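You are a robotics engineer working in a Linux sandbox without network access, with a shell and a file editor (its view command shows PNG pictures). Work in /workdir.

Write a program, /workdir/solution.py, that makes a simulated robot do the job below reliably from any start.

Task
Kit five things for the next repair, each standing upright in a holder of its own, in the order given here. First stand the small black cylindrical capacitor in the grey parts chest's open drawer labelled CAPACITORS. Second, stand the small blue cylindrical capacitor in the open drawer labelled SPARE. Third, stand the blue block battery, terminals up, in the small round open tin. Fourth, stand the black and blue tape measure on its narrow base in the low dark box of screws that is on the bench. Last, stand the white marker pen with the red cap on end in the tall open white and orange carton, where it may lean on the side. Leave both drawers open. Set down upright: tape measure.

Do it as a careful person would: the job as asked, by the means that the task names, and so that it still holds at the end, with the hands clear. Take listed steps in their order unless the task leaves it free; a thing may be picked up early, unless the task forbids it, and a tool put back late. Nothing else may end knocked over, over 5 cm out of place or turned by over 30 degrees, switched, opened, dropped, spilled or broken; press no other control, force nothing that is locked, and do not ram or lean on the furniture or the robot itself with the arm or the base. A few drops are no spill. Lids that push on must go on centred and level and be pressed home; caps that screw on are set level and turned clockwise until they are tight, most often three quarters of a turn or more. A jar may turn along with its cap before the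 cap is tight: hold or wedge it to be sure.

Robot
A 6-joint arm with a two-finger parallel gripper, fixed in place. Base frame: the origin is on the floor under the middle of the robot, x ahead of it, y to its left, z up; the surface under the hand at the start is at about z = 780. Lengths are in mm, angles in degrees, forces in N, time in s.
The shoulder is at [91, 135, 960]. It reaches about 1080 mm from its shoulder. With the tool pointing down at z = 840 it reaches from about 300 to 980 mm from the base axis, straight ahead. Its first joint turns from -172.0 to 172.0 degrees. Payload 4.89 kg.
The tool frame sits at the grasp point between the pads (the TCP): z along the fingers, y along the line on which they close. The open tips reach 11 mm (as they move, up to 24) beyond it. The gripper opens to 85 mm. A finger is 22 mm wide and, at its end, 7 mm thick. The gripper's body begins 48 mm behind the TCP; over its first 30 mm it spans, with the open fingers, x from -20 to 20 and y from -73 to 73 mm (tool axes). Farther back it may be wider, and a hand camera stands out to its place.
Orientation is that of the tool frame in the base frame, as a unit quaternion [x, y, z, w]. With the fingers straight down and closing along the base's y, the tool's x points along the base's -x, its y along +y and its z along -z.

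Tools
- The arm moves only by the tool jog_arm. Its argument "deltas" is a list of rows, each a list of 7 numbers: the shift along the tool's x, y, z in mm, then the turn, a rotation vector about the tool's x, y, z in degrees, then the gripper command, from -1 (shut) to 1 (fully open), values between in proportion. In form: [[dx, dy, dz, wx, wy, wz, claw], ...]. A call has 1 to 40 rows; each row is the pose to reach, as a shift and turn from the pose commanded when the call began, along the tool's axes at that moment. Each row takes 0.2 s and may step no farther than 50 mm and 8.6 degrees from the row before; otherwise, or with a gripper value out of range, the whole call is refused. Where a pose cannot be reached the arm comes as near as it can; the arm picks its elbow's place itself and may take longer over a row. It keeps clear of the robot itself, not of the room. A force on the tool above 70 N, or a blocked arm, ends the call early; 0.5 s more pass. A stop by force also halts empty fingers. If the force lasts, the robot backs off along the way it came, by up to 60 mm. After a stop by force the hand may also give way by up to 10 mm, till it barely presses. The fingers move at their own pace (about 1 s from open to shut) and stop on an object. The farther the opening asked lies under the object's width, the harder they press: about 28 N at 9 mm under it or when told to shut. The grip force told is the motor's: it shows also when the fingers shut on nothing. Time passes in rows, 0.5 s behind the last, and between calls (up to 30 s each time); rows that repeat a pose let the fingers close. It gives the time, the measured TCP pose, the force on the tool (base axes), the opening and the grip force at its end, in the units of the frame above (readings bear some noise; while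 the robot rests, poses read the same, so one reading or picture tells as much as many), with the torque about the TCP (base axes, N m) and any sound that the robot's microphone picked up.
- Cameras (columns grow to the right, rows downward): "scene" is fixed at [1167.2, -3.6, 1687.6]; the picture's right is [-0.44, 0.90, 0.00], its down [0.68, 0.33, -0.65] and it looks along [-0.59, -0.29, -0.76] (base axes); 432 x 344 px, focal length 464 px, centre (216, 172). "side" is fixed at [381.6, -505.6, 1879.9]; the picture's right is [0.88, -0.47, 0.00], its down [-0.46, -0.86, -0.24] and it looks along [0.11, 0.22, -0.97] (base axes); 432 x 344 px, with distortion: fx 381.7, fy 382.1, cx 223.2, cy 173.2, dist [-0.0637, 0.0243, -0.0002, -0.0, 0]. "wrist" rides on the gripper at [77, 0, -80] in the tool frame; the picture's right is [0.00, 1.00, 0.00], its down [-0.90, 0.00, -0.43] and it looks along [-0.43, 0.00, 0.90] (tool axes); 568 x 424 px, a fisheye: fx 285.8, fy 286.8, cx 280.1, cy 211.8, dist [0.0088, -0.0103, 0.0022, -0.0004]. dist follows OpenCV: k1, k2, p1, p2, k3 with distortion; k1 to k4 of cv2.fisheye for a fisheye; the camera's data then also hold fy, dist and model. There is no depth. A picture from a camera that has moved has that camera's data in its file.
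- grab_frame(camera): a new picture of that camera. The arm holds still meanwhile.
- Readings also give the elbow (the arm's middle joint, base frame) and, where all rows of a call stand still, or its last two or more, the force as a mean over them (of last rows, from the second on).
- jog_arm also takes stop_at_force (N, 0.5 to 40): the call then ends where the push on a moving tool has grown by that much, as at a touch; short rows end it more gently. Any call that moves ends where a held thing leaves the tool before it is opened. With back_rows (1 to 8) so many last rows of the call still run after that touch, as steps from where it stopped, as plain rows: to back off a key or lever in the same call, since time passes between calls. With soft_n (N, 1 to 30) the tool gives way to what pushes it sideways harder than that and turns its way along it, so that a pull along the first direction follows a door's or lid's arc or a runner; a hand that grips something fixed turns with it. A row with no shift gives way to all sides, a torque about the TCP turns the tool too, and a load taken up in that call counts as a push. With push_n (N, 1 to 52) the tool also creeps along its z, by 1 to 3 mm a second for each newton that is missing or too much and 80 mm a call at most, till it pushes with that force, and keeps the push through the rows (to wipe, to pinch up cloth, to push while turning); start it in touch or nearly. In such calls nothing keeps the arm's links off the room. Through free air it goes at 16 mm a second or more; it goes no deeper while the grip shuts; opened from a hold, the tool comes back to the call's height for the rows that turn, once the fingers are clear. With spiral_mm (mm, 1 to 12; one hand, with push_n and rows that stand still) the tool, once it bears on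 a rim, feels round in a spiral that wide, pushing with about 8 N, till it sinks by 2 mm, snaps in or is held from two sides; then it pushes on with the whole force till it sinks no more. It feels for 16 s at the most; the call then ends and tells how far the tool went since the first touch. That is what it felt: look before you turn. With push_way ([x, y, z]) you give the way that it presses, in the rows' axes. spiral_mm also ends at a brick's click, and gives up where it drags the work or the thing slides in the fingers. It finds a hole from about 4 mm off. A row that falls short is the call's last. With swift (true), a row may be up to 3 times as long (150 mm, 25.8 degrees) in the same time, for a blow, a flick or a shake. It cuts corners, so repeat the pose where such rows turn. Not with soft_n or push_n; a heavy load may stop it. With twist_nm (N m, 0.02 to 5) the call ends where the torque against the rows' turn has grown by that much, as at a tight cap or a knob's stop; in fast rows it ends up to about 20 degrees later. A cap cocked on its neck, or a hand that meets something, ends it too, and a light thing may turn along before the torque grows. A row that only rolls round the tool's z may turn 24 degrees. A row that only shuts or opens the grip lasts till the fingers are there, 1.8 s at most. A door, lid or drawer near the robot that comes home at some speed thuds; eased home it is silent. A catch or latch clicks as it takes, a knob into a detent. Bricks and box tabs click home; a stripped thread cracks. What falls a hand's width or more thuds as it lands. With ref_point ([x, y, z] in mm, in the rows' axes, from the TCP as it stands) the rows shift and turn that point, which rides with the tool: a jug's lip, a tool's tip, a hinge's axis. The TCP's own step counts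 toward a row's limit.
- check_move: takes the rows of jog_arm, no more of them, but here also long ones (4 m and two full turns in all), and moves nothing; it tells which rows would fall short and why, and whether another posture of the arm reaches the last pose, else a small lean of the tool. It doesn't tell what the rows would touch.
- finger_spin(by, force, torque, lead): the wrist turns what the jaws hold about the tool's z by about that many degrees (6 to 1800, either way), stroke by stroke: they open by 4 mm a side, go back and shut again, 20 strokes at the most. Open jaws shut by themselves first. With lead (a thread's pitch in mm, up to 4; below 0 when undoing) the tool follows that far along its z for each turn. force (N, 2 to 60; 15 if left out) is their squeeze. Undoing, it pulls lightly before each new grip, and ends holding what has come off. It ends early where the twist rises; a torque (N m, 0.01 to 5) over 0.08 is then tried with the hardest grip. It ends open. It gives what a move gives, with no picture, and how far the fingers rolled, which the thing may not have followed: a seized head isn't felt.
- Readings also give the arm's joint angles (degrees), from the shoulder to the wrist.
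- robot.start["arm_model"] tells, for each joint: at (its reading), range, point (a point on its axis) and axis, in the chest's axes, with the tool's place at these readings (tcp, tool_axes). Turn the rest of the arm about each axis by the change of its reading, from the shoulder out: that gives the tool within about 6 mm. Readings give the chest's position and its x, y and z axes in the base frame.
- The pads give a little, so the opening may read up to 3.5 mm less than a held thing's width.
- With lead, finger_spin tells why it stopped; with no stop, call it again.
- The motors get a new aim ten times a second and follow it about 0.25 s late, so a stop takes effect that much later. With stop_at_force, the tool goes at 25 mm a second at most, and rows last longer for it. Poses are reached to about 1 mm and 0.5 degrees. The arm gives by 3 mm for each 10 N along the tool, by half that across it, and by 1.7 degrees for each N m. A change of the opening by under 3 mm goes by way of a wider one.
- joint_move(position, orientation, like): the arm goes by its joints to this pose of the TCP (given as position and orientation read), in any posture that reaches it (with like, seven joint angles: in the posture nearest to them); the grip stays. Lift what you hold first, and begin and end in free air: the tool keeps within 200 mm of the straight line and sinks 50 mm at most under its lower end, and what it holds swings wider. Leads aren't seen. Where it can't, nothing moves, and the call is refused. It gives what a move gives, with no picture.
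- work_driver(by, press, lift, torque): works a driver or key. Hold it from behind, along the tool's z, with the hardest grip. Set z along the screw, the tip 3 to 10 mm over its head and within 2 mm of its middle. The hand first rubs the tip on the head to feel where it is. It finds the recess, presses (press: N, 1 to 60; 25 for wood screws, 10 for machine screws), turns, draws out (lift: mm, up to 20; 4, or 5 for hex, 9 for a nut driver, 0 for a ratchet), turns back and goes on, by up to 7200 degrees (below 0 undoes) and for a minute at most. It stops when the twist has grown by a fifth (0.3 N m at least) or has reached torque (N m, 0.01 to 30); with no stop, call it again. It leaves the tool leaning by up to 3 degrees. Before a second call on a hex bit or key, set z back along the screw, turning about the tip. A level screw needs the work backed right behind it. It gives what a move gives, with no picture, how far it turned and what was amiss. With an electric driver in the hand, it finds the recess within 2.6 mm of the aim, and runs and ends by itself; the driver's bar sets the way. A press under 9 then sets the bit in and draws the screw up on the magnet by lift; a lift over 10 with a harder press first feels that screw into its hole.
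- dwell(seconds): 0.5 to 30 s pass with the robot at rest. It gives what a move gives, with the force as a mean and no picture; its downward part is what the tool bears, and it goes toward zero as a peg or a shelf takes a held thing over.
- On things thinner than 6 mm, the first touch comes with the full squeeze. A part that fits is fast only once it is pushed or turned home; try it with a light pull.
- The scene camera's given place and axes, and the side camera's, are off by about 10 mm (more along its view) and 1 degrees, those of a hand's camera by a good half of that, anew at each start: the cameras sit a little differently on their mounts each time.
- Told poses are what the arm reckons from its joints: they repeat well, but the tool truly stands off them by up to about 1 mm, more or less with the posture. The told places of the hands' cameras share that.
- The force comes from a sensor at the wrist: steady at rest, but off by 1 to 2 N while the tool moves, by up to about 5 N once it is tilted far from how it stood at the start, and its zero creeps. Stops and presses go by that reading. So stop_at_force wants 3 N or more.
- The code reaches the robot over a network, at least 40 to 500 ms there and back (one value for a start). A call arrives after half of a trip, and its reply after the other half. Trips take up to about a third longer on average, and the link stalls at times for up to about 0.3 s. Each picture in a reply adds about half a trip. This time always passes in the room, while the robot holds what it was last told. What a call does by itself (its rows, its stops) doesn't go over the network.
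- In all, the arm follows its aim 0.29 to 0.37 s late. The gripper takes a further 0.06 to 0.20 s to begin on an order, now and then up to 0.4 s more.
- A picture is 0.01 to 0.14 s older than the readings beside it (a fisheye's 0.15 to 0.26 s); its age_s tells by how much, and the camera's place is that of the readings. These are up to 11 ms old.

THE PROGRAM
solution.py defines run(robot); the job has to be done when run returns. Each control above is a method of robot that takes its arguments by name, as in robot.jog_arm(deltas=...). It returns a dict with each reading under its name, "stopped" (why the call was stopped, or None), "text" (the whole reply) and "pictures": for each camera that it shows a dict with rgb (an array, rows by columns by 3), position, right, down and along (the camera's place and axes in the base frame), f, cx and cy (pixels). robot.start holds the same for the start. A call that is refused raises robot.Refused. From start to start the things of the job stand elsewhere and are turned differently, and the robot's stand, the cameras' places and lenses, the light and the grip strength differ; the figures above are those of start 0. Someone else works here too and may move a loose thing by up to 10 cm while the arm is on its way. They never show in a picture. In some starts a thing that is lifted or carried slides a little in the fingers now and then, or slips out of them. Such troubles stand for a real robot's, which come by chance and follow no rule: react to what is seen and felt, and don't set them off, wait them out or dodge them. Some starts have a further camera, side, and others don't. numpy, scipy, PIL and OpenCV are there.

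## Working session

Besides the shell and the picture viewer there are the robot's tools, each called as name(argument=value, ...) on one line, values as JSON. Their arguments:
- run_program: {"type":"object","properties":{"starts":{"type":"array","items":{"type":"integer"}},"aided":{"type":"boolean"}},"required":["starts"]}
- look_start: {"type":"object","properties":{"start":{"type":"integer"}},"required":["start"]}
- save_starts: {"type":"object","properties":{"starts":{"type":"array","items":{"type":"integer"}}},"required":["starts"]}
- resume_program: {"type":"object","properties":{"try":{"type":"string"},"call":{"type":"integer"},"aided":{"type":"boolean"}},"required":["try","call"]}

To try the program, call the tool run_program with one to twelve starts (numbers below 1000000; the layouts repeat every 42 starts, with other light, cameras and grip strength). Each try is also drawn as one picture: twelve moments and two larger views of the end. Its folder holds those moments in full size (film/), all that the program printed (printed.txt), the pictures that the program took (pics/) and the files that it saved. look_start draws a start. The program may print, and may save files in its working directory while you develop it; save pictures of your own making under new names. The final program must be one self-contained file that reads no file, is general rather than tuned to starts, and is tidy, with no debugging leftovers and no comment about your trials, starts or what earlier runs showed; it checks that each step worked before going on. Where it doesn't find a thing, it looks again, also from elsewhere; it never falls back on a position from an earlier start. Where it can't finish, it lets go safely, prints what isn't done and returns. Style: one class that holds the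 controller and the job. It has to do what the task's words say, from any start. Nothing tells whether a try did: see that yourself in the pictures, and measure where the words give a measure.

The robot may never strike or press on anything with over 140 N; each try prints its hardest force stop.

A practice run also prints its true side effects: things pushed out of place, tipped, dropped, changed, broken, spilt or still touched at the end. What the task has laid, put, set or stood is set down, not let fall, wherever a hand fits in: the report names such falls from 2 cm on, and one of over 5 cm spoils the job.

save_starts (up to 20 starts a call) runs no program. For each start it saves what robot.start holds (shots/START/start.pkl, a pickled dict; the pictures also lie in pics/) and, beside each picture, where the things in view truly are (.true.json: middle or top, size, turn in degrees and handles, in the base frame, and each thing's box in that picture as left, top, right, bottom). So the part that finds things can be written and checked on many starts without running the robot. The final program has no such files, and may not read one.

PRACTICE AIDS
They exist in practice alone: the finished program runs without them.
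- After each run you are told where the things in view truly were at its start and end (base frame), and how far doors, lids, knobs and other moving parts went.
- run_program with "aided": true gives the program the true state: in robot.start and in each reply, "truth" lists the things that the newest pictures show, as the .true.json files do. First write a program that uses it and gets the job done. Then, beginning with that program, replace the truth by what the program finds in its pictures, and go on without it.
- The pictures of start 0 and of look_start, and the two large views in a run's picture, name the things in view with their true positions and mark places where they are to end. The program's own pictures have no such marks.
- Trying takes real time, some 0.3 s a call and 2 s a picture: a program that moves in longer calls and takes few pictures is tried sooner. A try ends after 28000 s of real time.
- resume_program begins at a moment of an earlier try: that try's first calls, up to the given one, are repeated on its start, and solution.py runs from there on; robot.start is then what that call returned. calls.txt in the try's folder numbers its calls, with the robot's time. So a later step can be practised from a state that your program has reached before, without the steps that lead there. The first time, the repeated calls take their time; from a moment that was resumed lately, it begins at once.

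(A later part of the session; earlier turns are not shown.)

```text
truly, parts that move: spare drawer slides from 0 (shut) to 105 (open) mm: 105 at the start, 105 to 105 on the way, 105 at the end; capacitors drawer slides from 0 (shut) to 105 (open) mm: 105 at the start, 105 to 105 on the way, 105 at the end; air heat knob turns from 0 (shut) to 270 (open) degrees: 0 at the start, 0 to 0 on the way, 0 at the end; air flow knob turns from 0 (shut) to 270 (open) degrees: 135 at the start, 135 to 135 on the way, 135 at the end; iron heat knob turns from 0 (shut) to 270 (open) degrees: 0 at the start, 0 to 0 on the way, 0 at the end; air switch turns from -12 (shut) to 12 (open) degrees: -12 at the start, -12 to -12 on the way, -12 at the end; alcohol spray bottle trigger turns from 0 (shut) to 20 (open) degrees: -0 at the start, -0 to -0 on the way, -0 at the end; right bench drawer slides from 0 (shut) to 300 (open) mm: 0 at the start, 0 to 0 on the way, 0 at the end







































































































































































































































































































































































































































































































































































































































































































































































































































































































































































































































































































































































































































































































































































































































































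


























































































































































































































































































































































































































































































































































































































































































































































































































































































































































































































































































































.

start 176: the program ran to its end; ended at 231 s after 97 calls; force stops 0; side effects: none; picture: runs/033_start176/film.png
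truly, at the start (base frame, mm): capacitor middle [374.0, -423.0, 798.0], turned 144.0 degrees; capacitors drawer top [729.0, -572.0, 900.0], turned -135.0 degrees; capacitor middle [434.0, -312.0, 798.0], turned 133.0 degrees; spare drawer top [594.0, -707.0, 900.0], turned -135.0 degrees; block battery middle [469.0, -128.0, 804.0], turned 108.0 degrees; small tin middle [450.0, -374.0, 799.0], turned -58.0 degrees; tape measure middle [537.0, -96.0, 813.0], turned -173.0 degrees; box of wood screws middle [523.0, -257.0, 806.0], turned 19.0 degrees; marker pen middle [746.0, -36.0, 789.0], turned 22.0 degrees; light bulb box middle [646.0, -136.0, 839.0], turned -51.0 degrees; wooden stand middle [1846.0, 626.0, 415.0], turned -76.0 degrees
truly, at the end (base frame, mm): capacitor middle [374.0, -423.0, 798.0], turned 144.0 degrees; capacitors drawer top [729.0, -572.0, 900.0], turned -135.0 degrees; capacitor middle [434.0, -312.0, 798.0], turned 133.0 degrees; spare drawer top [594.0, -707.0, 900.0], turned -135.0 degrees; block battery middle [469.0, -128.0, 804.0], turned 108.0 degrees; small tin middle [450.0, -374.0, 799.0], turned -58.0 degrees; tape measure middle [537.0, -96.0, 813.0], turned -173.0 degrees; box of wood screws middle [523.0, -257.0, 806.0], turned 19.0 degrees; marker pen middle [646.0, -138.0, 850.0], turned 20.0 degrees; light bulb box middle [646.0, -136.0, 839.0], turned -51.0 degrees; wooden stand middle [1846.0, 626.0, 415.0], turned -76.0 degrees
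truly, parts that move: air flow knob turns from 0 (shut) to 270 (open) degrees: 135 at the start, 135 to 135 on the way, 135 at the end; iron heat knob turns from 0 (shut) to 270 (open) degrees: 0 at the start, 0 to 0 on the way, 0 at the end; air heat knob turns from 0 (shut) to 270 (open) degrees: 0 at the start, 0 to 0 on the way, 0 at the end; air switch turns from -12 (shut) to 12 (open) degrees: -12 at the start, -12 to -12 on the way, -12 at the end; alcohol spray bottle trigger turns from 0 (shut) to 20 (open) degrees: -0 at the start, -0 to -0 on the way, -0 at the end; right bench drawer slides from 0 (shut) to 300 (open) mm: 0 at the start, 0 to 0 on the way, 0 at the end; capacitors drawer slides from 0 (shut) to 105 (open) mm: 105 at the start, 105 to 105 on the way, 105 at the end; spare drawer slides from 0 (shut) to 105 (open) mm: 105 at the start, 105 to 105 on the way, 105 at the end












































































































































































































































































































































































































































































































































































































































































































































































































































































































































































































































































































































































































































































































































































































































































































































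





















































































































































































































































































































































































































































































































































































































































































































































































































































































































































































































































.

start 178: the program ran to its end; ended at 247 s after 114 calls; force stops 0; side effects: none; picture: runs/033_start178/film.png
truly, at the start (base frame, mm): capacitor middle [389.0, -260.0, 798.0], turned 41.0 degrees; capacitors drawer top [764.0, -537.0, 900.0], turned -135.0 degrees; capacitor middle [423.0, -206.0, 798.0], turned 161.0 degrees; spare drawer top [629.0, -672.0, 900.0], turned -135.0 degrees; block battery middle [623.0, 32.0, 804.0], turned 17.0 degrees; small tin middle [543.0, -355.0, 799.0], turned -2.0 degrees; tape measure middle [522.0, -76.0, 813.0], turned -74.0 degrees; box of wood screws middle [589.0, -235.0, 806.0], turned 107.0 degrees; marker pen middle [769.0, 144.0, 789.0], turned 162.0 degrees; light bulb box middle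 [627.0, -113.0, 839.0], turned 25.0 degrees; wooden stand middle [1882.0, 661.0, 415.0], turned -76.0 degrees
truly, at the end (base frame, mm): capacitor middle [389.0, -260.0, 798.0], turned 41.0 degrees; capacitors drawer top [764.0, -537.0, 900.0], turned -135.0 degrees; capacitor middle [423.0, -206.0, 798.0], turned 161.0 degrees; spare drawer top [629.0, -672.0, 900.0], turned -135.0 degrees; block battery middle [623.0, 32.0, 804.0], turned 17.0 degrees; small tin middle [543.0, -355.0, 799.0], turned -2.0 degrees; tape measure middle [522.0, -76.0, 813.0], turned -74.0 degrees; box of wood screws middle [589.0, -235.0, 806.0], turned 107.0 degrees; marker pen middle [625.0, -110.0, 850.0], turned -85.0 degrees; light bulb box middle [627.0, -113.0, 839.0], turned 25.0 degrees; wooden stand middle [1882.0, 661.0, 415.0], turned -76.0 degrees
truly, parts that move: air heat knob turns from 0 (shut) to 270 (open) degrees: 0 at the start, 0 to 0 on the way, 0 at the end; iron heat knob turns from 0 (shut) to 270 (open) degrees: 0 at the start, 0 to 0 on the way, 0 at the end; air flow knob turns from 0 (shut) to 270 (open) degrees: 135 at the start, 135 to 135 on the way, 135 at the end; alcohol spray bottle trigger turns from 0 (shut) to 20 (open) degrees: -0 at the start, -0 to -0 on the way, -0 at the end; right bench drawer slides from 0 (shut) to 300 (open) mm: 0 at the start, 0 to 0 on the way, 0 at the end; capacitors drawer slides from 0 (shut) to 105 (open) mm: 105 at the start, 105 to 105 on the way, 105 at the end; spare drawer slides from 0 (shut) to 105 (open) mm: 105 at the start, 105 to 105 on the way, 105 at the end; cells drawer slides from 0 (shut) to 105 (open) mm: 0 at the start, 0 to 0 on the way, 0 at the end























































































































































































































































































































































































































































































































































































































































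










































































































































































































































































































































































































































































































































































































































































































































































































































































































































































































































































































































































































































































































































































































































































































































































































































































































































































































































































































































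.

start 179: the program ran to its end; ended at 286 s after 120 calls; force stops 0; side effects: none; picture: runs/033_start179/film.png
truly, at the start (base frame, mm): capacitor middle [382.0, -170.0, 798.0], turned 118.0 degrees; capacitors drawer top [693.0, -537.0, 900.0], turned -135.0 degrees; capacitor middle [397.0, -108.0, 798.0], turned 91.0 degrees; spare drawer top [559.0, -672.0, 900.0], turned -135.0 degrees; block battery middle [508.0, -216.0, 804.0], turned -47.0 degrees; small tin middle [252.0, -282.0, 799.0], turned 92.0 degrees; tape measure middle [583.0, 56.0, 813.0], turned -157.0 degrees; box of wood screws middle [586.0, -184.0, 806.0], turned 131.0 degrees; marker pen middle [761.0, 103.0, 789.0], turned 28.0 degrees; light bulb box middle [682.0, -144.0, 839.0], turned 132.0 degrees; wooden stand middle [1811.0, 661.0, 415.0], turned -76.0 degrees
truly, at the end (base frame, mm): capacitor middle [382.0, -170.0, 798.0], turned 118.0 degrees; capacitors drawer top [693.0, -537.0, 900.0], turned -135.0 degrees; capacitor middle [397.0, -108.0, 798.0], turned 91.0 degrees; spare drawer top [559.0, -672.0, 900.0], turned -135.0 degrees; block battery middle [508.0, -216.0, 804.0], turned -47.0 degrees; small tin middle [252.0, -282.0, 799.0], turned 92.0 degrees; tape measure middle [583.0, 56.0, 813.0], turned -157.0 degrees; box of wood screws middle [586.0, -184.0, 806.0], turned 131.0 degrees; marker pen middle [686.0, -140.0, 850.0], turned -162.0 degrees; light bulb box middle [682.0, -144.0, 839.0], turned 132.0 degrees; wooden stand middle [1811.0, 661.0, 415.0], turned -76.0 degrees
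truly, parts that move: air heat knob turns from 0 (shut) to 270 (open) degrees: 0 at the start, 0 to 0 on the way, 0 at the end; air flow knob turns from 0 (shut) to 270 (open) degrees: 135 at the start, 135 to 135 on the way, 135 at the end; iron heat knob turns from 0 (shut) to 270 (open) degrees: 0 at the start, 0 to 0 on the way, 0 at the end; air switch turns from -12 (shut) to 12 (open) degrees: -12 at the start, -12 to -12 on the way, -12 at the end; alcohol spray bottle trigger turns from 0 (shut) to 20 (open) degrees: -0 at the start, -0 to -0 on the way, -0 at the end; right bench drawer slides from 0 (shut) to 300 (open) mm: 0 at the start, 0 to 0 on the way, 0 at the end; capacitors drawer slides from 0 (shut) to 105 (open) mm: 105 at the start, 105 to 105 on the way, 105 at the end; spare drawer slides from 0 (shut) to 105 (open) mm: 105 at the start, 105 to 105 on the way, 105 at the end












































































































































































































































































































































































































































































































































































































































































































































































































































































































































































































































































































































































































































































































































































































































































































































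





















































































































































































































































































































































































































































































































































































































































































































































































































































































































































































































































.
```

```bash
cd /workdir && for s in runs/033_start*; do echo == $s; grep -v '^$' $s/printed.txt | awk '/PICK marker/{c++} c>=1' | grep -E "Trying|SOUGHT marker|Stopped|^TRUE" | cut -c1-150; done
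```

```text
== runs/033_start170
Trying again: the marker FUMBLED at 0.97, [ 689. -132. 1065.], 1 from goal.
SOUGHT marker up [ 683.2 -144.6  780.   -44.5] 0.80 ERR [ 1.2 -0.6] 0.0 tilt 90 [682.0, -144.0, 850.0]
TRUE {'name': 'marker pen', 'centre': [675.0, -153.0, 850.0], 'size': [135.0, 20.0, 18.0], 'yaw': -85.0, 'tilt': 90, 'foot_top_z': [783.0, 918.0]}
== runs/033_start173
Trying again: the marker FUMBLED at 0.61, [ 821.  -72. 1061.], 123 from goal.
SOUGHT marker side [828.1  16.3 780.   78.1] 0.95 ERR [-2.9 -0.7] 0.1 tilt 0 [831.0, 17.0, 789.0]
TRUE {'name': 'marker pen', 'centre': [784.0, -160.0, 850.0], 'size': [135.0, 20.0, 18.0], 'yaw': 50.0, 'tilt': 90, 'foot_top_z': [783.0, 918.0]}
== runs/033_start174
Trying again: the marker FUMBLED at 0.74, [ 825.   32. 1065.], 91 from goal.
SOUGHT marker side [758.8 -52.2 780.   47. ] 0.77 ERR [-0.2  1.8] 0.0 tilt 18 [759.0, -54.0, 789.0]
TRUE {'name': 'marker pen', 'centre': [812.0, -72.0, 850.0], 'size': [135.0, 20.0, 18.0], 'yaw': 91.0, 'tilt': 90, 'foot_top_z': [783.0, 918.0]}
== runs/033_start176
Trying again: the marker FUMBLED at 0.60, [ 688.  -13. 1058.], 147 from goal.
SOUGHT marker side [752.1  63.5 780.   51.6] 0.93 ERR [-0.9  1.5] -0.4 tilt 18 [753.0, 62.0, 789.0]
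TRUE {'name': 'marker pen', 'centre': [646.0, -138.0, 850.0], 'size': [135.0, 20.0, 18.0], 'yaw': 20.0, 'tilt': 90, 'foot_top_z': [783.0, 918.0]}
== runs/033_start178
Trying again: the marker FUMBLED at 0.52, [ 781.  -81. 1009.], 162 from goal.
SOUGHT marker side [ 814.3 -107.5  780.   132.3] 0.76 ERR [ 1.3 -0.5] -0.7 tilt 162 [813.0, -107.0, 791.0]
TRUE {'name': 'marker pen', 'centre': [625.0, -110.0, 850.0], 'size': [135.0, 20.0, 18.0], 'yaw': -85.0, 'tilt': 90, 'foot_top_z': [783.0, 918.0]}
== runs/033_start179
Trying again: the marker FUMBLED at 0.87, [ 706. -105. 1066.], 27 from goal.
SOUGHT marker side [756.2   2.7 780.  239.7] 0.89 ERR [-1.8  0.7] 0.7 tilt 162 [758.0, 2.0, 789.0]
Trying again: the marker slipped out of the fingers.
SOUGHT marker side [771.8  34.7 780.  246. ] 0.86 ERR [-2.2 -0.3] 1.0 tilt 162 [774.0, 35.0, 789.0]
TRUE {'name': 'marker pen', 'centre': [686.0, -140.0, 850.0], 'size': [135.0, 20.0, 18.0], 'yaw': -162.0, 'tilt': 90, 'foot_top_z': [783.0, 918.0]}
== runs/033_start40
Trying again: the marker FUMBLED at 0.86, [ 498.  -50. 1066.], 26 from goal.
SOUGHT marker side [514.4 -43.2 780.  217.5] 0.92 NOT FOUND [563.0, -71.0, 847.0]
Stopped (going on): the marker is nowhere to be seen {'name': 'marker pen', 'centre': [563.0, -71.0, 847.0], 'size': [135.0, 20.0, 18.0], 'yaw': 19.0,
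TRUE {'name': 'marker pen', 'centre': [563.0, -71.0, 847.0], 'size': [135.0, 20.0, 18.0], 'yaw': 19.0, 'tilt': 90, 'foot_top_z': [780.0, 915.0]}
== runs/033_start41
Trying again: the marker FUMBLED at 0.68, [ 760.   65. 1057.], 106 from goal.
SOUGHT marker up [770.8  53.6 780.  -44.5] 1.00 ERR [ 0.8 -0.4] 0.0 tilt 90 [770.0, 54.0, 847.0]
TRUE {'name': 'marker pen', 'centre': [737.0, -40.0, 850.0], 'size': [135.0, 20.0, 18.0], 'yaw': -2.0, 'tilt': 90, 'foot_top_z': [783.0, 918.0]}
```

```bash
cd /workdir && wc -l src/core.py && sed -n 1,420p src/core.py
```

```text
1193 src/core.py
"""Kits five things into their holders, guided by the wrist camera and the force sensor.

Lengths are in mm and angles in degrees, in the base frame.
A pose of the hand is [x, y, z, yaw, tilt, roll]: at tilt 0 the fingers point down and the
camera looks along the heading yaw; a positive tilt swings the fingers toward that heading.
A place of a thing is [x, y, z, yaw]: the middle of its underside and the heading of its length.
The heading of a lying thing points from its foot to its top.
"""
import math
from types import SimpleNamespace as Record

import cv2
import numpy as np
from scipy.spatial.transform import Rotation

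STEPS = (('black capacitor', 'CAPACITORS'), ('blue capacitor', 'SPARE'), ('battery', 'tin'),
         ('tape measure', 'screw box'), ('marker', 'carton'))
BENCH = 780.0
STRIP = 350.0
DRAWER_FLOOR = 121.0
DRAWER_RIM = 161.0
# How far someone else may move a loose thing.
STRAY = 100.0
# How far a thing can slide down in the fingers and still be held.
SLIDE = 28.0
UP = np.array([0.0, 0.0, 1.0])

# Survey stations: depth from the bench's edge, height, turn from facing the bench, tilt, roll.
STATIONS = ((170, 280, 25, -10, 0), (60, 260, -30, 0, 0), (230, 260, 0, -25, 0), (100, 280, 0, 10, 18),
            (230, 270, 40, -25, 0), (80, 280, -40, -10, -15), (200, 260, 0, -20, 0))
BACK_STATIONS = ((400, 270, 0, 10, 0), (430, 270, 0, 5, 0), (440, 380, 0, 28, 0))
# How high over an upright thing's foot the fingertips go, so that they fit its holder.
GRIP_HEIGHT = {'black capacitor': 5, 'blue capacitor': 5, 'battery': 30, 'tape measure': 41, 'marker': 118}
# How far the hand eases up and the fingers open to let go, so that they do not wedge in a narrow holder.
RELEASE = {'battery': (0, 4.5), 'marker': (4, 3.5)}
# The colour that a thing shows over its holder, and the least share of its outline that it fills.
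TELLTALE = {'battery': ('blue', 0.3), 'tape measure': ('blue', 0.03), 'marker': ('red', 0.06)}


class Kitter:
    """The controller and the job. InterruptedError means 'look and try again', RuntimeError 'give up'."""

    def __init__(self, robot):
        self.robot = robot
        self.reading = robot.start
        self.pose = np.zeros(6)
        self.pose = self.measured()
        self.home = self.pose.copy()
        self.grip = 85.0
        self.load = None
        self.mount = np.zeros(6)
        self.bench = None
        self.first = Record(views=[], things=[])
        self.things = {}
        self.shapes = self.catalogue()
        self.arm = self.build(robot.start['arm_model'], robot.start['chest position'])

    # Geometry

    @staticmethod
    def heading(yaw):
        return np.array([math.cos(math.radians(yaw)), math.sin(math.radians(yaw)), 0.0])

    @staticmethod
    def wrap(angle, period=360.0):
        return (angle + period / 2) % period - period / 2

    @staticmethod
    def axes(pose):
        """The tool's axes at a pose, as columns."""
        return Rotation.from_euler('ZYX', [pose[3], 180 - pose[4], pose[5]], degrees=True).as_matrix()

    def frame(self, place):
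        return np.array([self.heading(place[3]), self.heading(place[3] + 90), UP])

    def world(self, points, place):
        """Points given in the frame of a place, in the base frame."""
        return np.asarray(points, float) @ self.frame(place) + place[:3]

    def local(self, points, place):
        """Points given in the base frame, in the frame of a place."""
        return (points - place[:3]) @ self.frame(place).T

    @staticmethod
    def block(length, width, *heights):
        return np.array([(i * length / 2, j * width / 2, z) for i in (-1, 1) for j in (-1, 1) for z in heights])

    def rod(self, radius, *heights):
        return np.array([radius * self.heading(a) + z * UP for a in range(0, 360, 15) for z in heights])

    def catalogue(self):
        """The shape of each thing in each way that it can rest.

        parts: convex outlines that are darker or redder than what lies round them; levels: heights of their edges;
        size: length, width and height; period: the turn after which it looks the same (0 if round);
        dark, blue, red: the range of the first part's mean colour; white: a part that is white;
        slack: how far a true edge may lie from the outline.
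        """
        def shape(parts, levels, size, period, dark=(0, 1), blue=(0, 1), red=(0, 0.2), white=None):
            return Record(parts=parts, levels=levels, size=np.array(size, float), period=period, white=white,
                          tones=np.array([dark, blue, red]), cue='red' if red[0] else 'dark',
                          slack=0.7 + min(max(size), 100) / 90)

        def laid(points, middle, lift):
            return points[:, [2, 1, 0]] + [-middle, 0, lift]

        block, rod = self.block, self.rod
        can, cell = rod(8, 0, 25.3), block(25.5, 17, 0, 44.5)
        arch = [(34.6 * math.cos(a), 33 + 33.3 * math.sin(a)) for a in np.linspace(0, math.pi, 13)]
        case = np.vstack([[(x, y, z) for x, z in [(-34.6, 0), (34.6, 0)] + arch for y in (-15, 15)],
                          rod(26.5, -18.6, 18.6)[:, [0, 2, 1]] + 33 * UP])
        shapes = {name: {'up': shape([can], (0, 25.3), (16, 16, 36), 0, (0.38, 1), blue),
                         'side': shape([laid(can, 12.6, 8)], (8,), (25, 16, 16), 180, (0.45, 1), blue)}
                  for name, blue in (('black capacitor', (0, 0.04)), ('blue capacitor', (0.08, 0.6)))}
        blue = (0.3, 1)
        shapes['battery'] = {
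            'up': shape([cell], (0, 44.5), (26, 17.5, 48), 180, blue=blue),
            'edge': shape([laid(cell, 22.3, 12.8)], (0, 25.5), (45, 17.5, 26), 180, blue=blue),
            'side': shape([laid(cell[:, [1, 0, 2]], 22.3, 8.5)], (0, 17), (45, 26, 17.5), 180, blue=blue)}
        shapes['tape measure'] = {
            'up': shape([case], (0, 33, 50), (72, 32, 67), 180, (0.5, 1), (0.05, 0.5)),
            'side': shape([laid(case[:, [1, 0, 2]], 33.2, 16)], (1, 31), (67, 70, 32), 360, (0.4, 1), (0.05, 0.6))}
        shapes['marker'] = {
            'side': shape([laid(rod(8.3, 22, 66), 0, 9), laid(rod(7.4, -67, -61.6), 0, 9)], (9,),
                          (135, 18, 18), 360, red=(0.55, 1), white=laid(rod(8, -60, 18), 0, 9)),
            'up': shape([rod(8.3, 89.5, 133.5)], (89.5, 133.5), (18, 18, 135), 0, red=(0.55, 1), white=rod(8, 8, 85)),
            'stowed': shape([block(44, 44, 120, 136)], (), (18, 18, 135), 0)}
        shapes['tin'] = {'up': shape([rod(23.6, 0, 37.7)], (0, 37.7), (48, 48, 38), 0, (0.58, 1), (0, 0.05))}
        shapes['screw box'] = {'up': shape([np.vstack([block(106, 62, 0, 28), block(98, 54, 54)])], (0, 28, 54),
                                           (112, 72, 54), 180, (0.5, 1))}
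        shapes['carton'] = {'up': shape([block(49, 49, 119)], (119,), (62, 62, 120), 90, (0.45, 1), (0, 0.05))}
        for name, height in (('tin', 51), ('screw box', 70), ('carton', 138)):
            empty = shapes[name]['up']
            shapes[name]['filled'] = shape(empty.parts, empty.levels, (*empty.size[:2], height), empty.period,
                                           (0.25, 1), red=(0, 0.7))
        shapes['chest'] = {'up': shape([block(160, 291, 166)], (166,), (160, 291, 166), 180, (0.45, 1), (0.04, 0.6))}
        shapes['knob'] = {'up': shape([laid(rod(6.4, 0, 6.4), 3.2, 134)], (134,), (7, 13, 141), 0, (0.4, 1))}
        return shapes

    def thing(self, name, rest, place):
        """A loose thing, resting in some way at a place."""
        shape = self.shapes[name][rest]
        return Record(name=name, rest=rest, place=np.array(place, float), shape=shape, size=shape.size,
                      round=shape.period == 0, missed=False, found=-math.inf, steady=0, unclear=False)

    @staticmethod
    def fixture(place, size):
        """A fixed block that the hand has to keep clear of."""
        return Record(place=np.array(place, float), size=np.array(size, float), round=False, shape=None, missed=False)

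    def beside(self, thing, points):
        """How far the points lie from a thing's footprint, below zero within it."""
        corner = thing.size[0] / 2 if thing.round else 0
        beyond = np.abs(self.local(points, thing.place)[..., :2]) - thing.size[:2] / 2 + corner
        return np.linalg.norm(np.maximum(beyond, 0), axis=-1) + np.minimum(beyond.max(-1), 0) - corner

    # The arm

    def build(self, model, chest):
        """The arm's measures: upper arm, forearm and wrist link swing in an upright plane, set off to one side."""
        turning = np.any(model['axis'], axis=1)
        at, limits, point, axis = (np.array(model[key], float)[turning] for key in ('at', 'range', 'point', 'axis'))
        tool = (model['tcp'] - point[4]) @ axis[5]
        joints = self.local(np.vstack([point[1:4], model['tcp'] - tool * axis[5]]), np.r_[point[0], at[0]])
        return Record(base=point[0] + chest, tool=tool, offset=joints[3, 1], limits=limits + [10, -8],
                      lengths=np.linalg.norm(np.diff(joints[:, ::2], axis=0), axis=1))

    def measured(self):
        """The pose that the last reading tells."""
        upright = Rotation.from_matrix(self.axes([0, 0, 0, self.pose[3], 0, 0]))
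        turn = (upright.inv() * Rotation.from_quat(self.reading['orientation'])).as_euler('ZYX', degrees=True)
        return np.array([*self.reading['position'], self.pose[3] - turn[0], -turn[1], turn[2]])

    def rows(self, poses):
        """The poses as rows for jog_arm."""
        back = self.axes(self.pose).T
        return [[*map(float, back @ (pose[:3] - self.pose[:3])),
                 *map(float, Rotation.from_matrix(back @ self.axes(pose)).as_rotvec(degrees=True)),
                 float(self.grip / 42.5 - 1)] for pose in poses]

    def send(self, poses, **limits):
        """Runs through the poses and tells whether the hand got there."""
        for first in range(0, len(poses), 40):
            part = poses[first:first + 40]
            self.reading = self.robot.jog_arm(deltas=self.rows(part), **limits)
            self.pose = np.array(part[-1], float)
            error = self.measured() - self.pose
            short = bool(self.reading['stopped']) or np.linalg.norm(error[:3]) > 6
            self.pose += error * (1 if short else 0.5)
            if self.load:
                self.check_load()
            if short:
                return False
        return True

    def check_load(self):
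        """Notices when the held thing is gone."""
        load = self.load
        if self.reading['opening'] < load.width - 6 or 'left the tool' in (self.reading['stopped'] or ''):
            self.load = None
            load.thing.place[:2] = (self.pose[:3] + self.axes(self.pose) @ load.cloud.mean(0))[:2]
            raise InterruptedError(f'the {load.thing.name} slipped out of the fingers')

    def eased(self, goals, pace=1.0):
        """The rows' poses for straight legs through the goals, each begun and ended gently, and a rest."""
        poses = [self.pose]
        for goal in goals:
            start = poses[-1]
            way = np.array(goal, float) - start
            rows = max(np.linalg.norm(way[:3]) / 45 / pace, np.linalg.norm(way[3:]) / 7.5)
            steps = np.ones(1) if rows < 0.3 else np.r_[0.3, 0.7, np.ones(max(math.ceil(rows) - 2, 0)), 0.7, 0.3]
            poses += [start + share * way for share in np.cumsum(steps) / steps.sum()]
        return poses[1:] + poses[-1:] * 2

    def move(self, *goals, pace=1.0):
        if not self.send(self.eased(goals, pace)):
            raise InterruptedError('the arm did not get there')

    def creep(self, z, step=5.0, force=6.0):
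        """Goes slowly up or down to a height and tells whether it met something on the way."""
        count = max(1, math.ceil(abs(z - self.pose[2]) / step))
        heights = np.linspace(self.pose[2], z, count + 1)[1:]
        return not self.send([self.at_height(self.pose, h) for h in heights], stop_at_force=force)

    def set_grip(self, opening):
        self.grip = min(opening, 85.0)
        self.send([self.pose] * 3)

    @staticmethod
    def at_height(pose, z):
        return np.r_[pose[:2], z, pose[3:]]

    def bearing(self, point):
        """The heading of a point from the arm's first joint."""
        return math.degrees(math.atan2(point[1] - self.arm.base[1], point[0] - self.arm.base[0]))

    def wrist(self, pose):
        """Points along the wrist's links with the hand at a pose, or None where that is out of easy reach."""
        arm, (upper, fore, link) = self.arm, self.arm.lengths
        centre = pose[:3] - arm.tool * self.axes(pose)[:, 2]
        radius = np.linalg.norm((centre - arm.base)[:2])
        plane = np.r_[arm.base, self.bearing(centre) - math.degrees(math.asin(min(arm.offset / radius, 1)))]
        turn = Rotation.from_matrix(self.frame(plane) @ self.axes(pose) @ self.axes(np.zeros(6)).T)
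        pitch, bend, spin = turn.as_euler('YXZ', degrees=True)
        joint = self.local(centre, plane) - link * self.heading(-pitch)[[0, 2, 1]]
        cosine = (joint[0] ** 2 + joint[2] ** 2 - upper ** 2 - fore ** 2) / (2 * upper * fore)
        elbow = math.acos(np.clip(cosine, -1, 1))
        lean = math.atan2(joint[0], joint[2]) - math.atan2(fore * math.sin(elbow), upper + fore * math.cos(elbow))
        angles = np.array([plane[3], math.degrees(lean), math.degrees(elbow), math.degrees(lean + elbow) - pitch,
                           90 - bend, plane[3] - pose[3] + self.wrap(pose[3] - plane[3] - spin)])
        if radius < arm.offset + 20 or np.any((angles < arm.limits[:, 0]) | (angles > arm.limits[:, 1])):
            return None
        inner, outer = self.world([joint * [1, 0, 1], joint], plane)
        return np.vstack([np.linspace(inner, outer, 4), np.linspace(outer, centre, 3)])

    def reaches(self, pose):
        return self.wrist(pose) is not None

    # Room for the hand

    @staticmethod
    def tip(opening):
        """How far the fingertips stand beyond the TCP."""
        return math.sqrt(57.5 ** 2 - (opening / 2 - 5.7) ** 2) - 33

    def hand(self, opening):
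        """Points on and between the fingers, on the gripper's body and on the camera, in the tool frame."""
        inner, tip = opening / 2, self.tip(opening)
        outer, back = 62 + opening / 12, -63 - opening / 3.5
        finger = [(11, inner + 7.5, tip), (11, inner + 18, tip - 24), (14, inner + 31, tip - 47), (20, outer, back),
                  (20, outer, back - 10)]
        points = [(i * x, j * y, z) for a, b in zip(finger, finger[1:]) for x, y, z in np.linspace(a, b, 4)
                  for i in (-1, 1) for j in np.linspace(-1, 1, 9)]
        points += [(0, j * y, z) for _, y, z in finger for j in np.linspace(-1, 1, 5)]
        points += [(x, y, -60) for x in (-20, 0, 20) for y in range(-30, 31, 15)]
        points += [42 * self.heading(a) + z * UP for a in range(0, 360, 30) for z in range(-85, -290, -20)]
        points += [(x, y, z) for x in (-56, -38) for y in (-18, 0, 18) for z in (-58, -85, -112)]
        points += [(x, y, z) for x in (58, 80, 104) for y in (-18, 0, 18) for z in (-68, -90, -115)]
        return np.array(points, float)

    def burden(self):
        """Points on the hand and on what it holds."""
        return np.vstack([self.hand(self.load.width), self.load.cloud]) if self.load else self.hand(self.grip)

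    def obstacles(self, skip=()):
        return [thing for thing in self.things.values()
                if not any(thing is other for other in skip) and not (self.load and thing is self.load.thing)]

    def gap(self, points, skip=()):
        """The least distance from the points to any known thing."""
        return min((np.maximum(self.beside(thing, points), points[:, 2] - thing.place[2] - thing.size[2]).min()
                    for thing in self.obstacles(skip)), default=99.0)

    def clear_height(self, start, goal):
        """The lowest height of the TCP at which hand and load pass over everything on a leg.

        Loose things get room to have strayed, except where the hand is down beside them already.
        """
        way, cloud = goal - start, self.burden()
        count = 2 + int(np.linalg.norm(way[:2]) / 20 + np.linalg.norm(way[3:]) / 10)
        points = np.vstack([cloud @ self.axes(pose).T + [*pose[:2], 0] for pose in np.linspace(start, goal, count)])
        now = cloud @ self.axes(self.pose).T + self.pose[:3]
        least = np.full(len(points), BENCH + (SLIDE + 3 if self.load else 145))
        for thing in self.obstacles():
            distance, top = self.beside(thing, points), thing.place[2] + thing.size[2]
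            least = np.maximum(least, (top + (SLIDE + 4 if self.load else 20)) * (distance < 15))
            if thing.shape:
                margin = self.beside(thing, now[now[:, 2] < top]).min(initial=STRAY + 10) - 5
                least = np.maximum(least, (top + 10) * (distance < margin))
        return (least - points[:, 2]).max()

    def above(self, pose):
        """A pose, raised until it is clear of all things."""
        return self.at_height(pose, max(pose[2], self.clear_height(pose, pose)))

    def route(self, *goals):
        """Poses that lead over all things from here through the goals, each stretch no higher than it needs."""
        stops = [self.pose]
        for goal in goals:
            stops += list(np.linspace(stops[-1], goal, 2 + int(np.linalg.norm((goal - stops[-1])[:2]) / 160))[1:])
        heights = [self.clear_height(start, end) for start, end in zip(stops, stops[1:])]
        return list(map(self.at_height, stops, np.maximum(heights[:1] + heights, heights + heights[-1:])))

    def reachable(self, poses):
        """Whether the arm can follow straight legs through the poses."""
        between = [pose for a, b in zip(poses, poses[1:]) for pose in np.linspace(a, b, 4)[1:]]
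        return all(self.reaches(pose) for pose in poses[:1] + between)

    def path(self, goal):
        """Poses that lead over all things straight to a pose, or to above it where that lies lower."""
        z = self.clear_height(self.pose, goal)
        return [self.at_height(self.pose, z)] * int(z > self.pose[2]) + [self.at_height(goal, max(z, goal[2]))]

    def travel(self, goal):
        """Goes to a pose or to above it, turning nearer the base first if the straight way is out of reach."""
        if not self.reachable([self.pose] + self.path(goal)):
            self.peer([goal - np.r_[120 * self.heading(self.bearing(goal)), 0, 0, 0]])
        self.move(*self.path(goal))

    def peer(self, poses):
        """Goes to the first of some viewpoints that lies within reach, and tells whether it did."""
        for pose in poses:
            path = self.path(pose)
            if self.reaches(path[-1]):
                return self.send(self.eased(path))
        return False

    def choose(self, options, opening, skip=(), accept=None, least=1.5):
        """The cheapest option whose pose lies within reach and leaves the least room, or more, round the hand."""
        for option in options:
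            option.gap = self.gap(self.hand(opening(option)) @ self.axes(option.pose).T + option.pose[:3], skip)
            option.cost -= min(option.gap, 12) + 8 * min(option.gap - 3, 0)
        for option in sorted(options, key=lambda option: option.cost):
            if (option.gap > least and self.reaches(option.pose) and self.gap(self.wrist(option.pose)) > 65
                    and self.reaches(self.above(option.pose)) and (accept is None or accept(option))):
                return option
        return None

    def yaws(self, point, step, phase=0.0):
        """The headings of the hand, a step apart, that the wrist can take at a point."""
        bearing = self.bearing(point)
        first = bearing - 180 + (phase - bearing + 180) % step
        return np.arange(first, bearing + 150, step)

    def room(self, points):
        """How far points on the bench lie from its edges and from anything on it."""
        cells = (self.local(points, self.bench.place)[..., :2] - self.bench.corner) / 4
        room = self.sample(self.bench.room, cells)
        return np.min([room] + [self.beside(thing, points) for thing in self.obstacles()], axis=0)

    def strip(self, cell):
        """A grid over the front strip of the bench, where the loose things are."""
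        return self.grid(self.bench.place, (STRIP / 2 + 10, self.bench.length / 2), cell)

    def grid(self, place, half, cell):
        """A level grid of points round a place."""
        x, y = np.meshgrid(*(np.arange(-h, h + cell, cell) for h in half))
        return self.world(np.dstack([x, y, 0 * x]), place)

    # Pictures

    def shoot(self):
        """A wrist picture, with the pose and the opening that go with it."""
        picture = self.robot.grab_frame(camera='wrist')['pictures']['wrist']
        return picture, self.pose.copy(), self.reading['opening']

    def look(self):
        """A new view. Loose things that it should show plainly, but does not, are marked as missed."""
        view = self.view(*self.shoot())
        for thing in self.obstacles():
            if thing.shape and self.reading['time_s'] > thing.found + 90 and self.in_sight(thing, view):
                same = self.thing(thing.name, thing.rest, thing.place)
                self.fit(same, [view], (3, 1))
                thing.missed = self.score(same, [view]) < 0.55
        return view

    def in_sight(self, thing, view):
        """Whether a thing is near and nothing known hides it from a view."""
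        line = self.outline(view, self.world(thing.shape.parts[0], thing.place))
        if line is None or len(line.points) < 40 or np.linalg.norm(thing.place[:2] - view.eye[:2]) > 330:
            return False
        return self.gap(np.linspace(line.points[::4], view.eye, 30)[2:].reshape(-1, 3), [thing]) > 0

    def view(self, picture, pose, opening):
        """A picture with its camera, its colour cues against the bench's white, and a mask of the fingers."""
        left, _, right = np.linalg.svd(np.array([picture['right'], picture['down'], picture['along']]).T)
        told = left @ right
        view = Record(eye=picture['position'] + told @ self.mount[:3],
                      axes=told @ Rotation.from_rotvec(self.mount[3:], degrees=True).as_matrix(),
                      centre=np.array([picture['cx'], picture['cy']]), focal=np.array([picture['f'], picture['fy']]),
                      lens=[*picture['dist'][::-1], 1], grey=cv2.cvtColor(picture['rgb'], cv2.COLOR_RGB2GRAY))
        rgb = cv2.GaussianBlur(picture['rgb'].astype(np.float32), (0, 0), 0.6)
        least = rgb.min(2)
        low, high = np.percentile(least, [80, 97])
        red, green, blue = (rgb / rgb[(least >= low) & (least <= high)].mean(0)).transpose(2, 0, 1)
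        view.ink = np.clip(1 - np.minimum(red, np.minimum(green, blue)), 0, 1)
        view.blue = np.clip(2.5 * (blue - red) / (blue + red + 0.15), 0, 1)
        view.red = np.clip(2 * (red - green) / (red + green + 0.15), 0, 1)
        view.dark = np.clip(view.ink - view.red, 0, 1)
        rows, columns = np.indices(least.shape)
```

```bash
cd /workdir && grep -v '^$' runs/033_start40/printed.txt | cut -c1-220 | tail -80
```

```text
THING black capacitor [ 302.1 -234.3  780.   -42. ] 0.94 ERR [ 0.1 -0.3] 0.0 tilt 0
THING marker [ 566.1 -170.6  780.   217.5] 0.92 ERR [ 0.1 -0.6] 0.5 tilt 0
THING carton [492.2 -29.4 780.   23. ] 0.91 ERR [1.2 0.6] 1.0 tilt 0
THING battery [ 453.7 -117.9  780.     4.6] 0.90 ERR [-0.3 -0.9] 2.6 tilt 0
Done: black capacitor in CAPACITORS.
Done: blue capacitor in SPARE.
Done: battery in tin.
Done: tape measure in screw box.
PICK marker side [ 618.6 -130.3  807.    37.5  -45.     0. ] 38.0 gap 72.7
    t65.1 move move [ 618.5 -130.   981.9   37.6  -45.    -0.1] off [-0.1  0.3  0.7] F [-4.5, -2.8, 2.6] w 38.4  
  PIC 14 pick
  WATCH screw_b 1.00 marker 1.00 carton 0.96
  SEE marker 1 side [ 566. -171.  217.] 1.00 | up [ 560. -171.  -42.] 0.77 | side [ 558. -163.  230.] 0.47
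  BEST marker side [ 566. -171.  217.] 1.00 old 0.92
  CONFIRM marker True 1.00 by [ 0. -1.  0.] ERR [ 0.1 -1.6] 0.5 tilt 0
    t67.5 move move [ 618.7 -130.8  982.2   37.6  -44.9   -0.2] off [0.  0.4 0.3] F [-4.2, -2.7, 2.1] w 38.4  
    t73.5 pick creep [ 618.6 -131.3  857.3   37.7  -44.9   -0.2] off [-0.  -0.4  0.2] F [-4.0, -2.7, 2.1] w 38.4  
    t74.9 move move [ 618.6 -131.5  857.4   37.7  -44.9   -0.3] off [-0.  -0.3  0.2] F [-4.0, -2.9, 2.1] w 38.4  
  PIC 15 pick
  WATCH marker 0.96
  SEE marker 1 side [ 567. -171.  217.] 0.93 | side [ 564. -166.  224.] 0.49 | side [ 556. -159.  233.] 0.38
  BEST marker side [ 567. -171.  217.] 0.93 old 0.92
  CONFIRM marker True 0.93 by [1. 1. 0.] ERR [ 1.1 -0.6] 0.5 tilt 0
    t77.2 move move [ 618.1 -131.1  857.    37.3  -45.     0.3] off [-0.1  0.2 -0.5] F [-4.1, -3.4, 2.3] w 38.4  
    t80.0 pick creep [ 618.1 -131.2  806.8   37.3  -45.     0.3] off [ 0.1 -0.  -0.2] F [-4.1, -2.7, 2.7] w 38.4  
    t82.0 pick set_grip [ 618.2 -131.2  806.8   37.2  -45.     0.4] off [ 0. -0. -0.] F [-4.4, -2.7, 3.1] w 16.6  
    t84.0 move move [ 618.2 -131.2  832.    37.2  -45.     0.5] off [ 0.  -0.   0.1] F [-4.1, -3.0, 1.8] w 16.6  
Trying again: the marker FUMBLED at 0.86, [ 498.  -50. 1066.], 26 from goal.
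    t92.9 stow creep [ 498.3  -50.5 1096.6   22.6   45.    -0.1] off [ 0.4 -0.4  0.2] F [2.7, 3.8, -3.4] w 28.5  
    t96.4 look_round peer [501.1 -91.5 953.3  74.6   5.6  -0. ] off [-0.  -0.1 -0.1] F [-0.1, 0.8, -0.2] w 85.1  
  PIC 16 look_round
  WATCH carton 0.95
    t100.9 look_round peer [467.3 -26.  953.4 -20.4   5.5   0. ] off [-0.3 -0.3  0. ] F [-0.3, 0.1, 0.4] w 85.1  
  PIC 17 look_round
  WATCH screw_b 0.99 carton 0.90
    t105.5 look_round peer [ 535.6    2.   953.4 -115.4    5.6    0.2] off [-0.2 -0.   0. ] F [-1.5, -0.4, 0.1] w 85.1  
  PIC 18 look_round
  WATCH carton 0.94
  SEE marker 3 side [ 541. -274.   82.] 0.13 | side [ 596. -212.   36.] 0.00 | side [ 574. -191.   62.] 0.00
  BEST marker side [ 541. -274.   82.] 0.13 old 0.00
    t111.4 visit peer [ 784.1  111.3 1059.8  -16.9  -10.     0. ] off [-0.5  0.4 -0.2] F [-1.6, -0.3, 0.2] w 85.1  
  PIC 19 seek/sweep/visit
    t115.0 visit peer [ 620.7   93.6 1039.9  -72.    -0.    -0. ] off [-0.1  0.2 -0.1] F [-0.2, 0.4, -0.6] w 85.1  
  PIC 20 seek/sweep/visit
    t118.1 visit peer [ 664.8 -111.6 1040.3  -41.9  -24.9   -0. ] off [-0.2  0.   0.3] F [-1.3, -0.1, -1.0] w 85.1  
  PIC 21 seek/sweep/visit
    t121.3 visit peer [ 486.6 -115.5 1060.1  -42.2    9.9   17.9] off [0.4 0.4 0.1] F [-0.8, -0.8, 1.6] w 85.1  
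  PIC 22 seek/sweep/visit
    t124.9 visit peer [ 500.7 -293.8 1050.2   -2.   -25.    -0.1] off [-0.   0.2  0.2] F [-2.3, -0.9, 0.5] w 85.1  
  PIC 23 seek/sweep/visit
    t129.2 visit peer [ 307.3 -285.1 1060.   -82.    -9.9  -15.1] off [ 0.1 -0.3  0. ] F [1.4, 2.0, -1.1] w 85.1  
  PIC 24 seek/sweep/visit
    t132.3 visit peer [ 314.3 -456.3 1039.9  -42.   -20.1    0.1] off [ 0.1  0.  -0.1] F [-1.3, -0.2, 0.0] w 85.1  
  PIC 25 seek/sweep/visit
  SEE marker 10 up [775. -25. -42.] 0.02 | up [803. -27. -42.] 0.02 | side [ 716. -181.   44.] 0.00
  SEE marker 10 side [ 387. -599.  -32.] 0.69 | side [ 402. -567.  277.] 0.51 | side [ 363. -555.  310.] 0.48
  BEST marker side [ 391. -596.  -38.] 0.33 old 0.32
SOUGHT marker side [514.4 -43.2 780.  217.5] 0.92 NOT FOUND [563.0, -71.0, 847.0]
    t143.8 look_round peer [ 512.1   16.3  953.4 -113.8    5.5   -0. ] off [-0.3  0.   0. ] F [-1.2, -0.4, 0.5] w 85.1  
  PIC 26 look_round
  WATCH carton 0.98
    t148.4 look_round peer [444.8 -13.2 953.2 -19.    5.6  -0.1] off [-0.   0.  -0.2] F [-0.4, 1.1, 0.0] w 85.1  
  PIC 27 look_round
  WATCH screw_b 1.00 carton 0.94
    t153.1 look_round peer [480.1 -78.1 953.2  76.1   5.6  -0. ] off [-0.  -0.1 -0.1] F [-0.7, 1.3, -0.3] w 85.1  
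  PIC 28 look_round
  WATCH carton 0.94
  SEE carton 3 filled [492. -29.  22.] 0.95 | filled [481. -33.  21.] 0.53 | filled [497. -40.  23.] 0.50
  BEST carton filled [492. -29.  22.] 0.95 old 0.91
SOUGHT carton filled [492.4 -28.8 780.   21.7] 0.95 ERR [1.4 1.2] -0.3 tilt 0 [491.0, -30.0, 839.0]
  SHOWS red 0.000
  SHOWS red 0.000
  SHOWS red 0.009
Stopped (going on): the marker is nowhere to be seen {'name': 'marker pen', 'centre': [563.0, -71.0, 847.0], 'size': [135.0, 20.0, 18.0], 'yaw': 19.0, 'tilt': 90, 'foot_top_z': [780.0, 915.0]}
    t157.5 move move [ 515.8 -219.6 1182.1    0.1   -0.2   -0. ] off [0.2 0.5 0.1] F [-0.8, 0.6, 0.3] w 85.1  
TRUE {'name': 'marker pen', 'centre': [563.0, -71.0, 847.0], 'size': [135.0, 20.0, 18.0], 'yaw': 19.0, 'tilt': 90, 'foot_top_z': [780.0, 915.0]}
Done: marker in carton.
    t158.9 move move [ 516.  -220.1 1182.     0.1   -0.2   -0. ] off [0.4 0.  0. ] F [-0.8, 0.7, 0.0] w 85.1  
cpu 28.904326267
.
```

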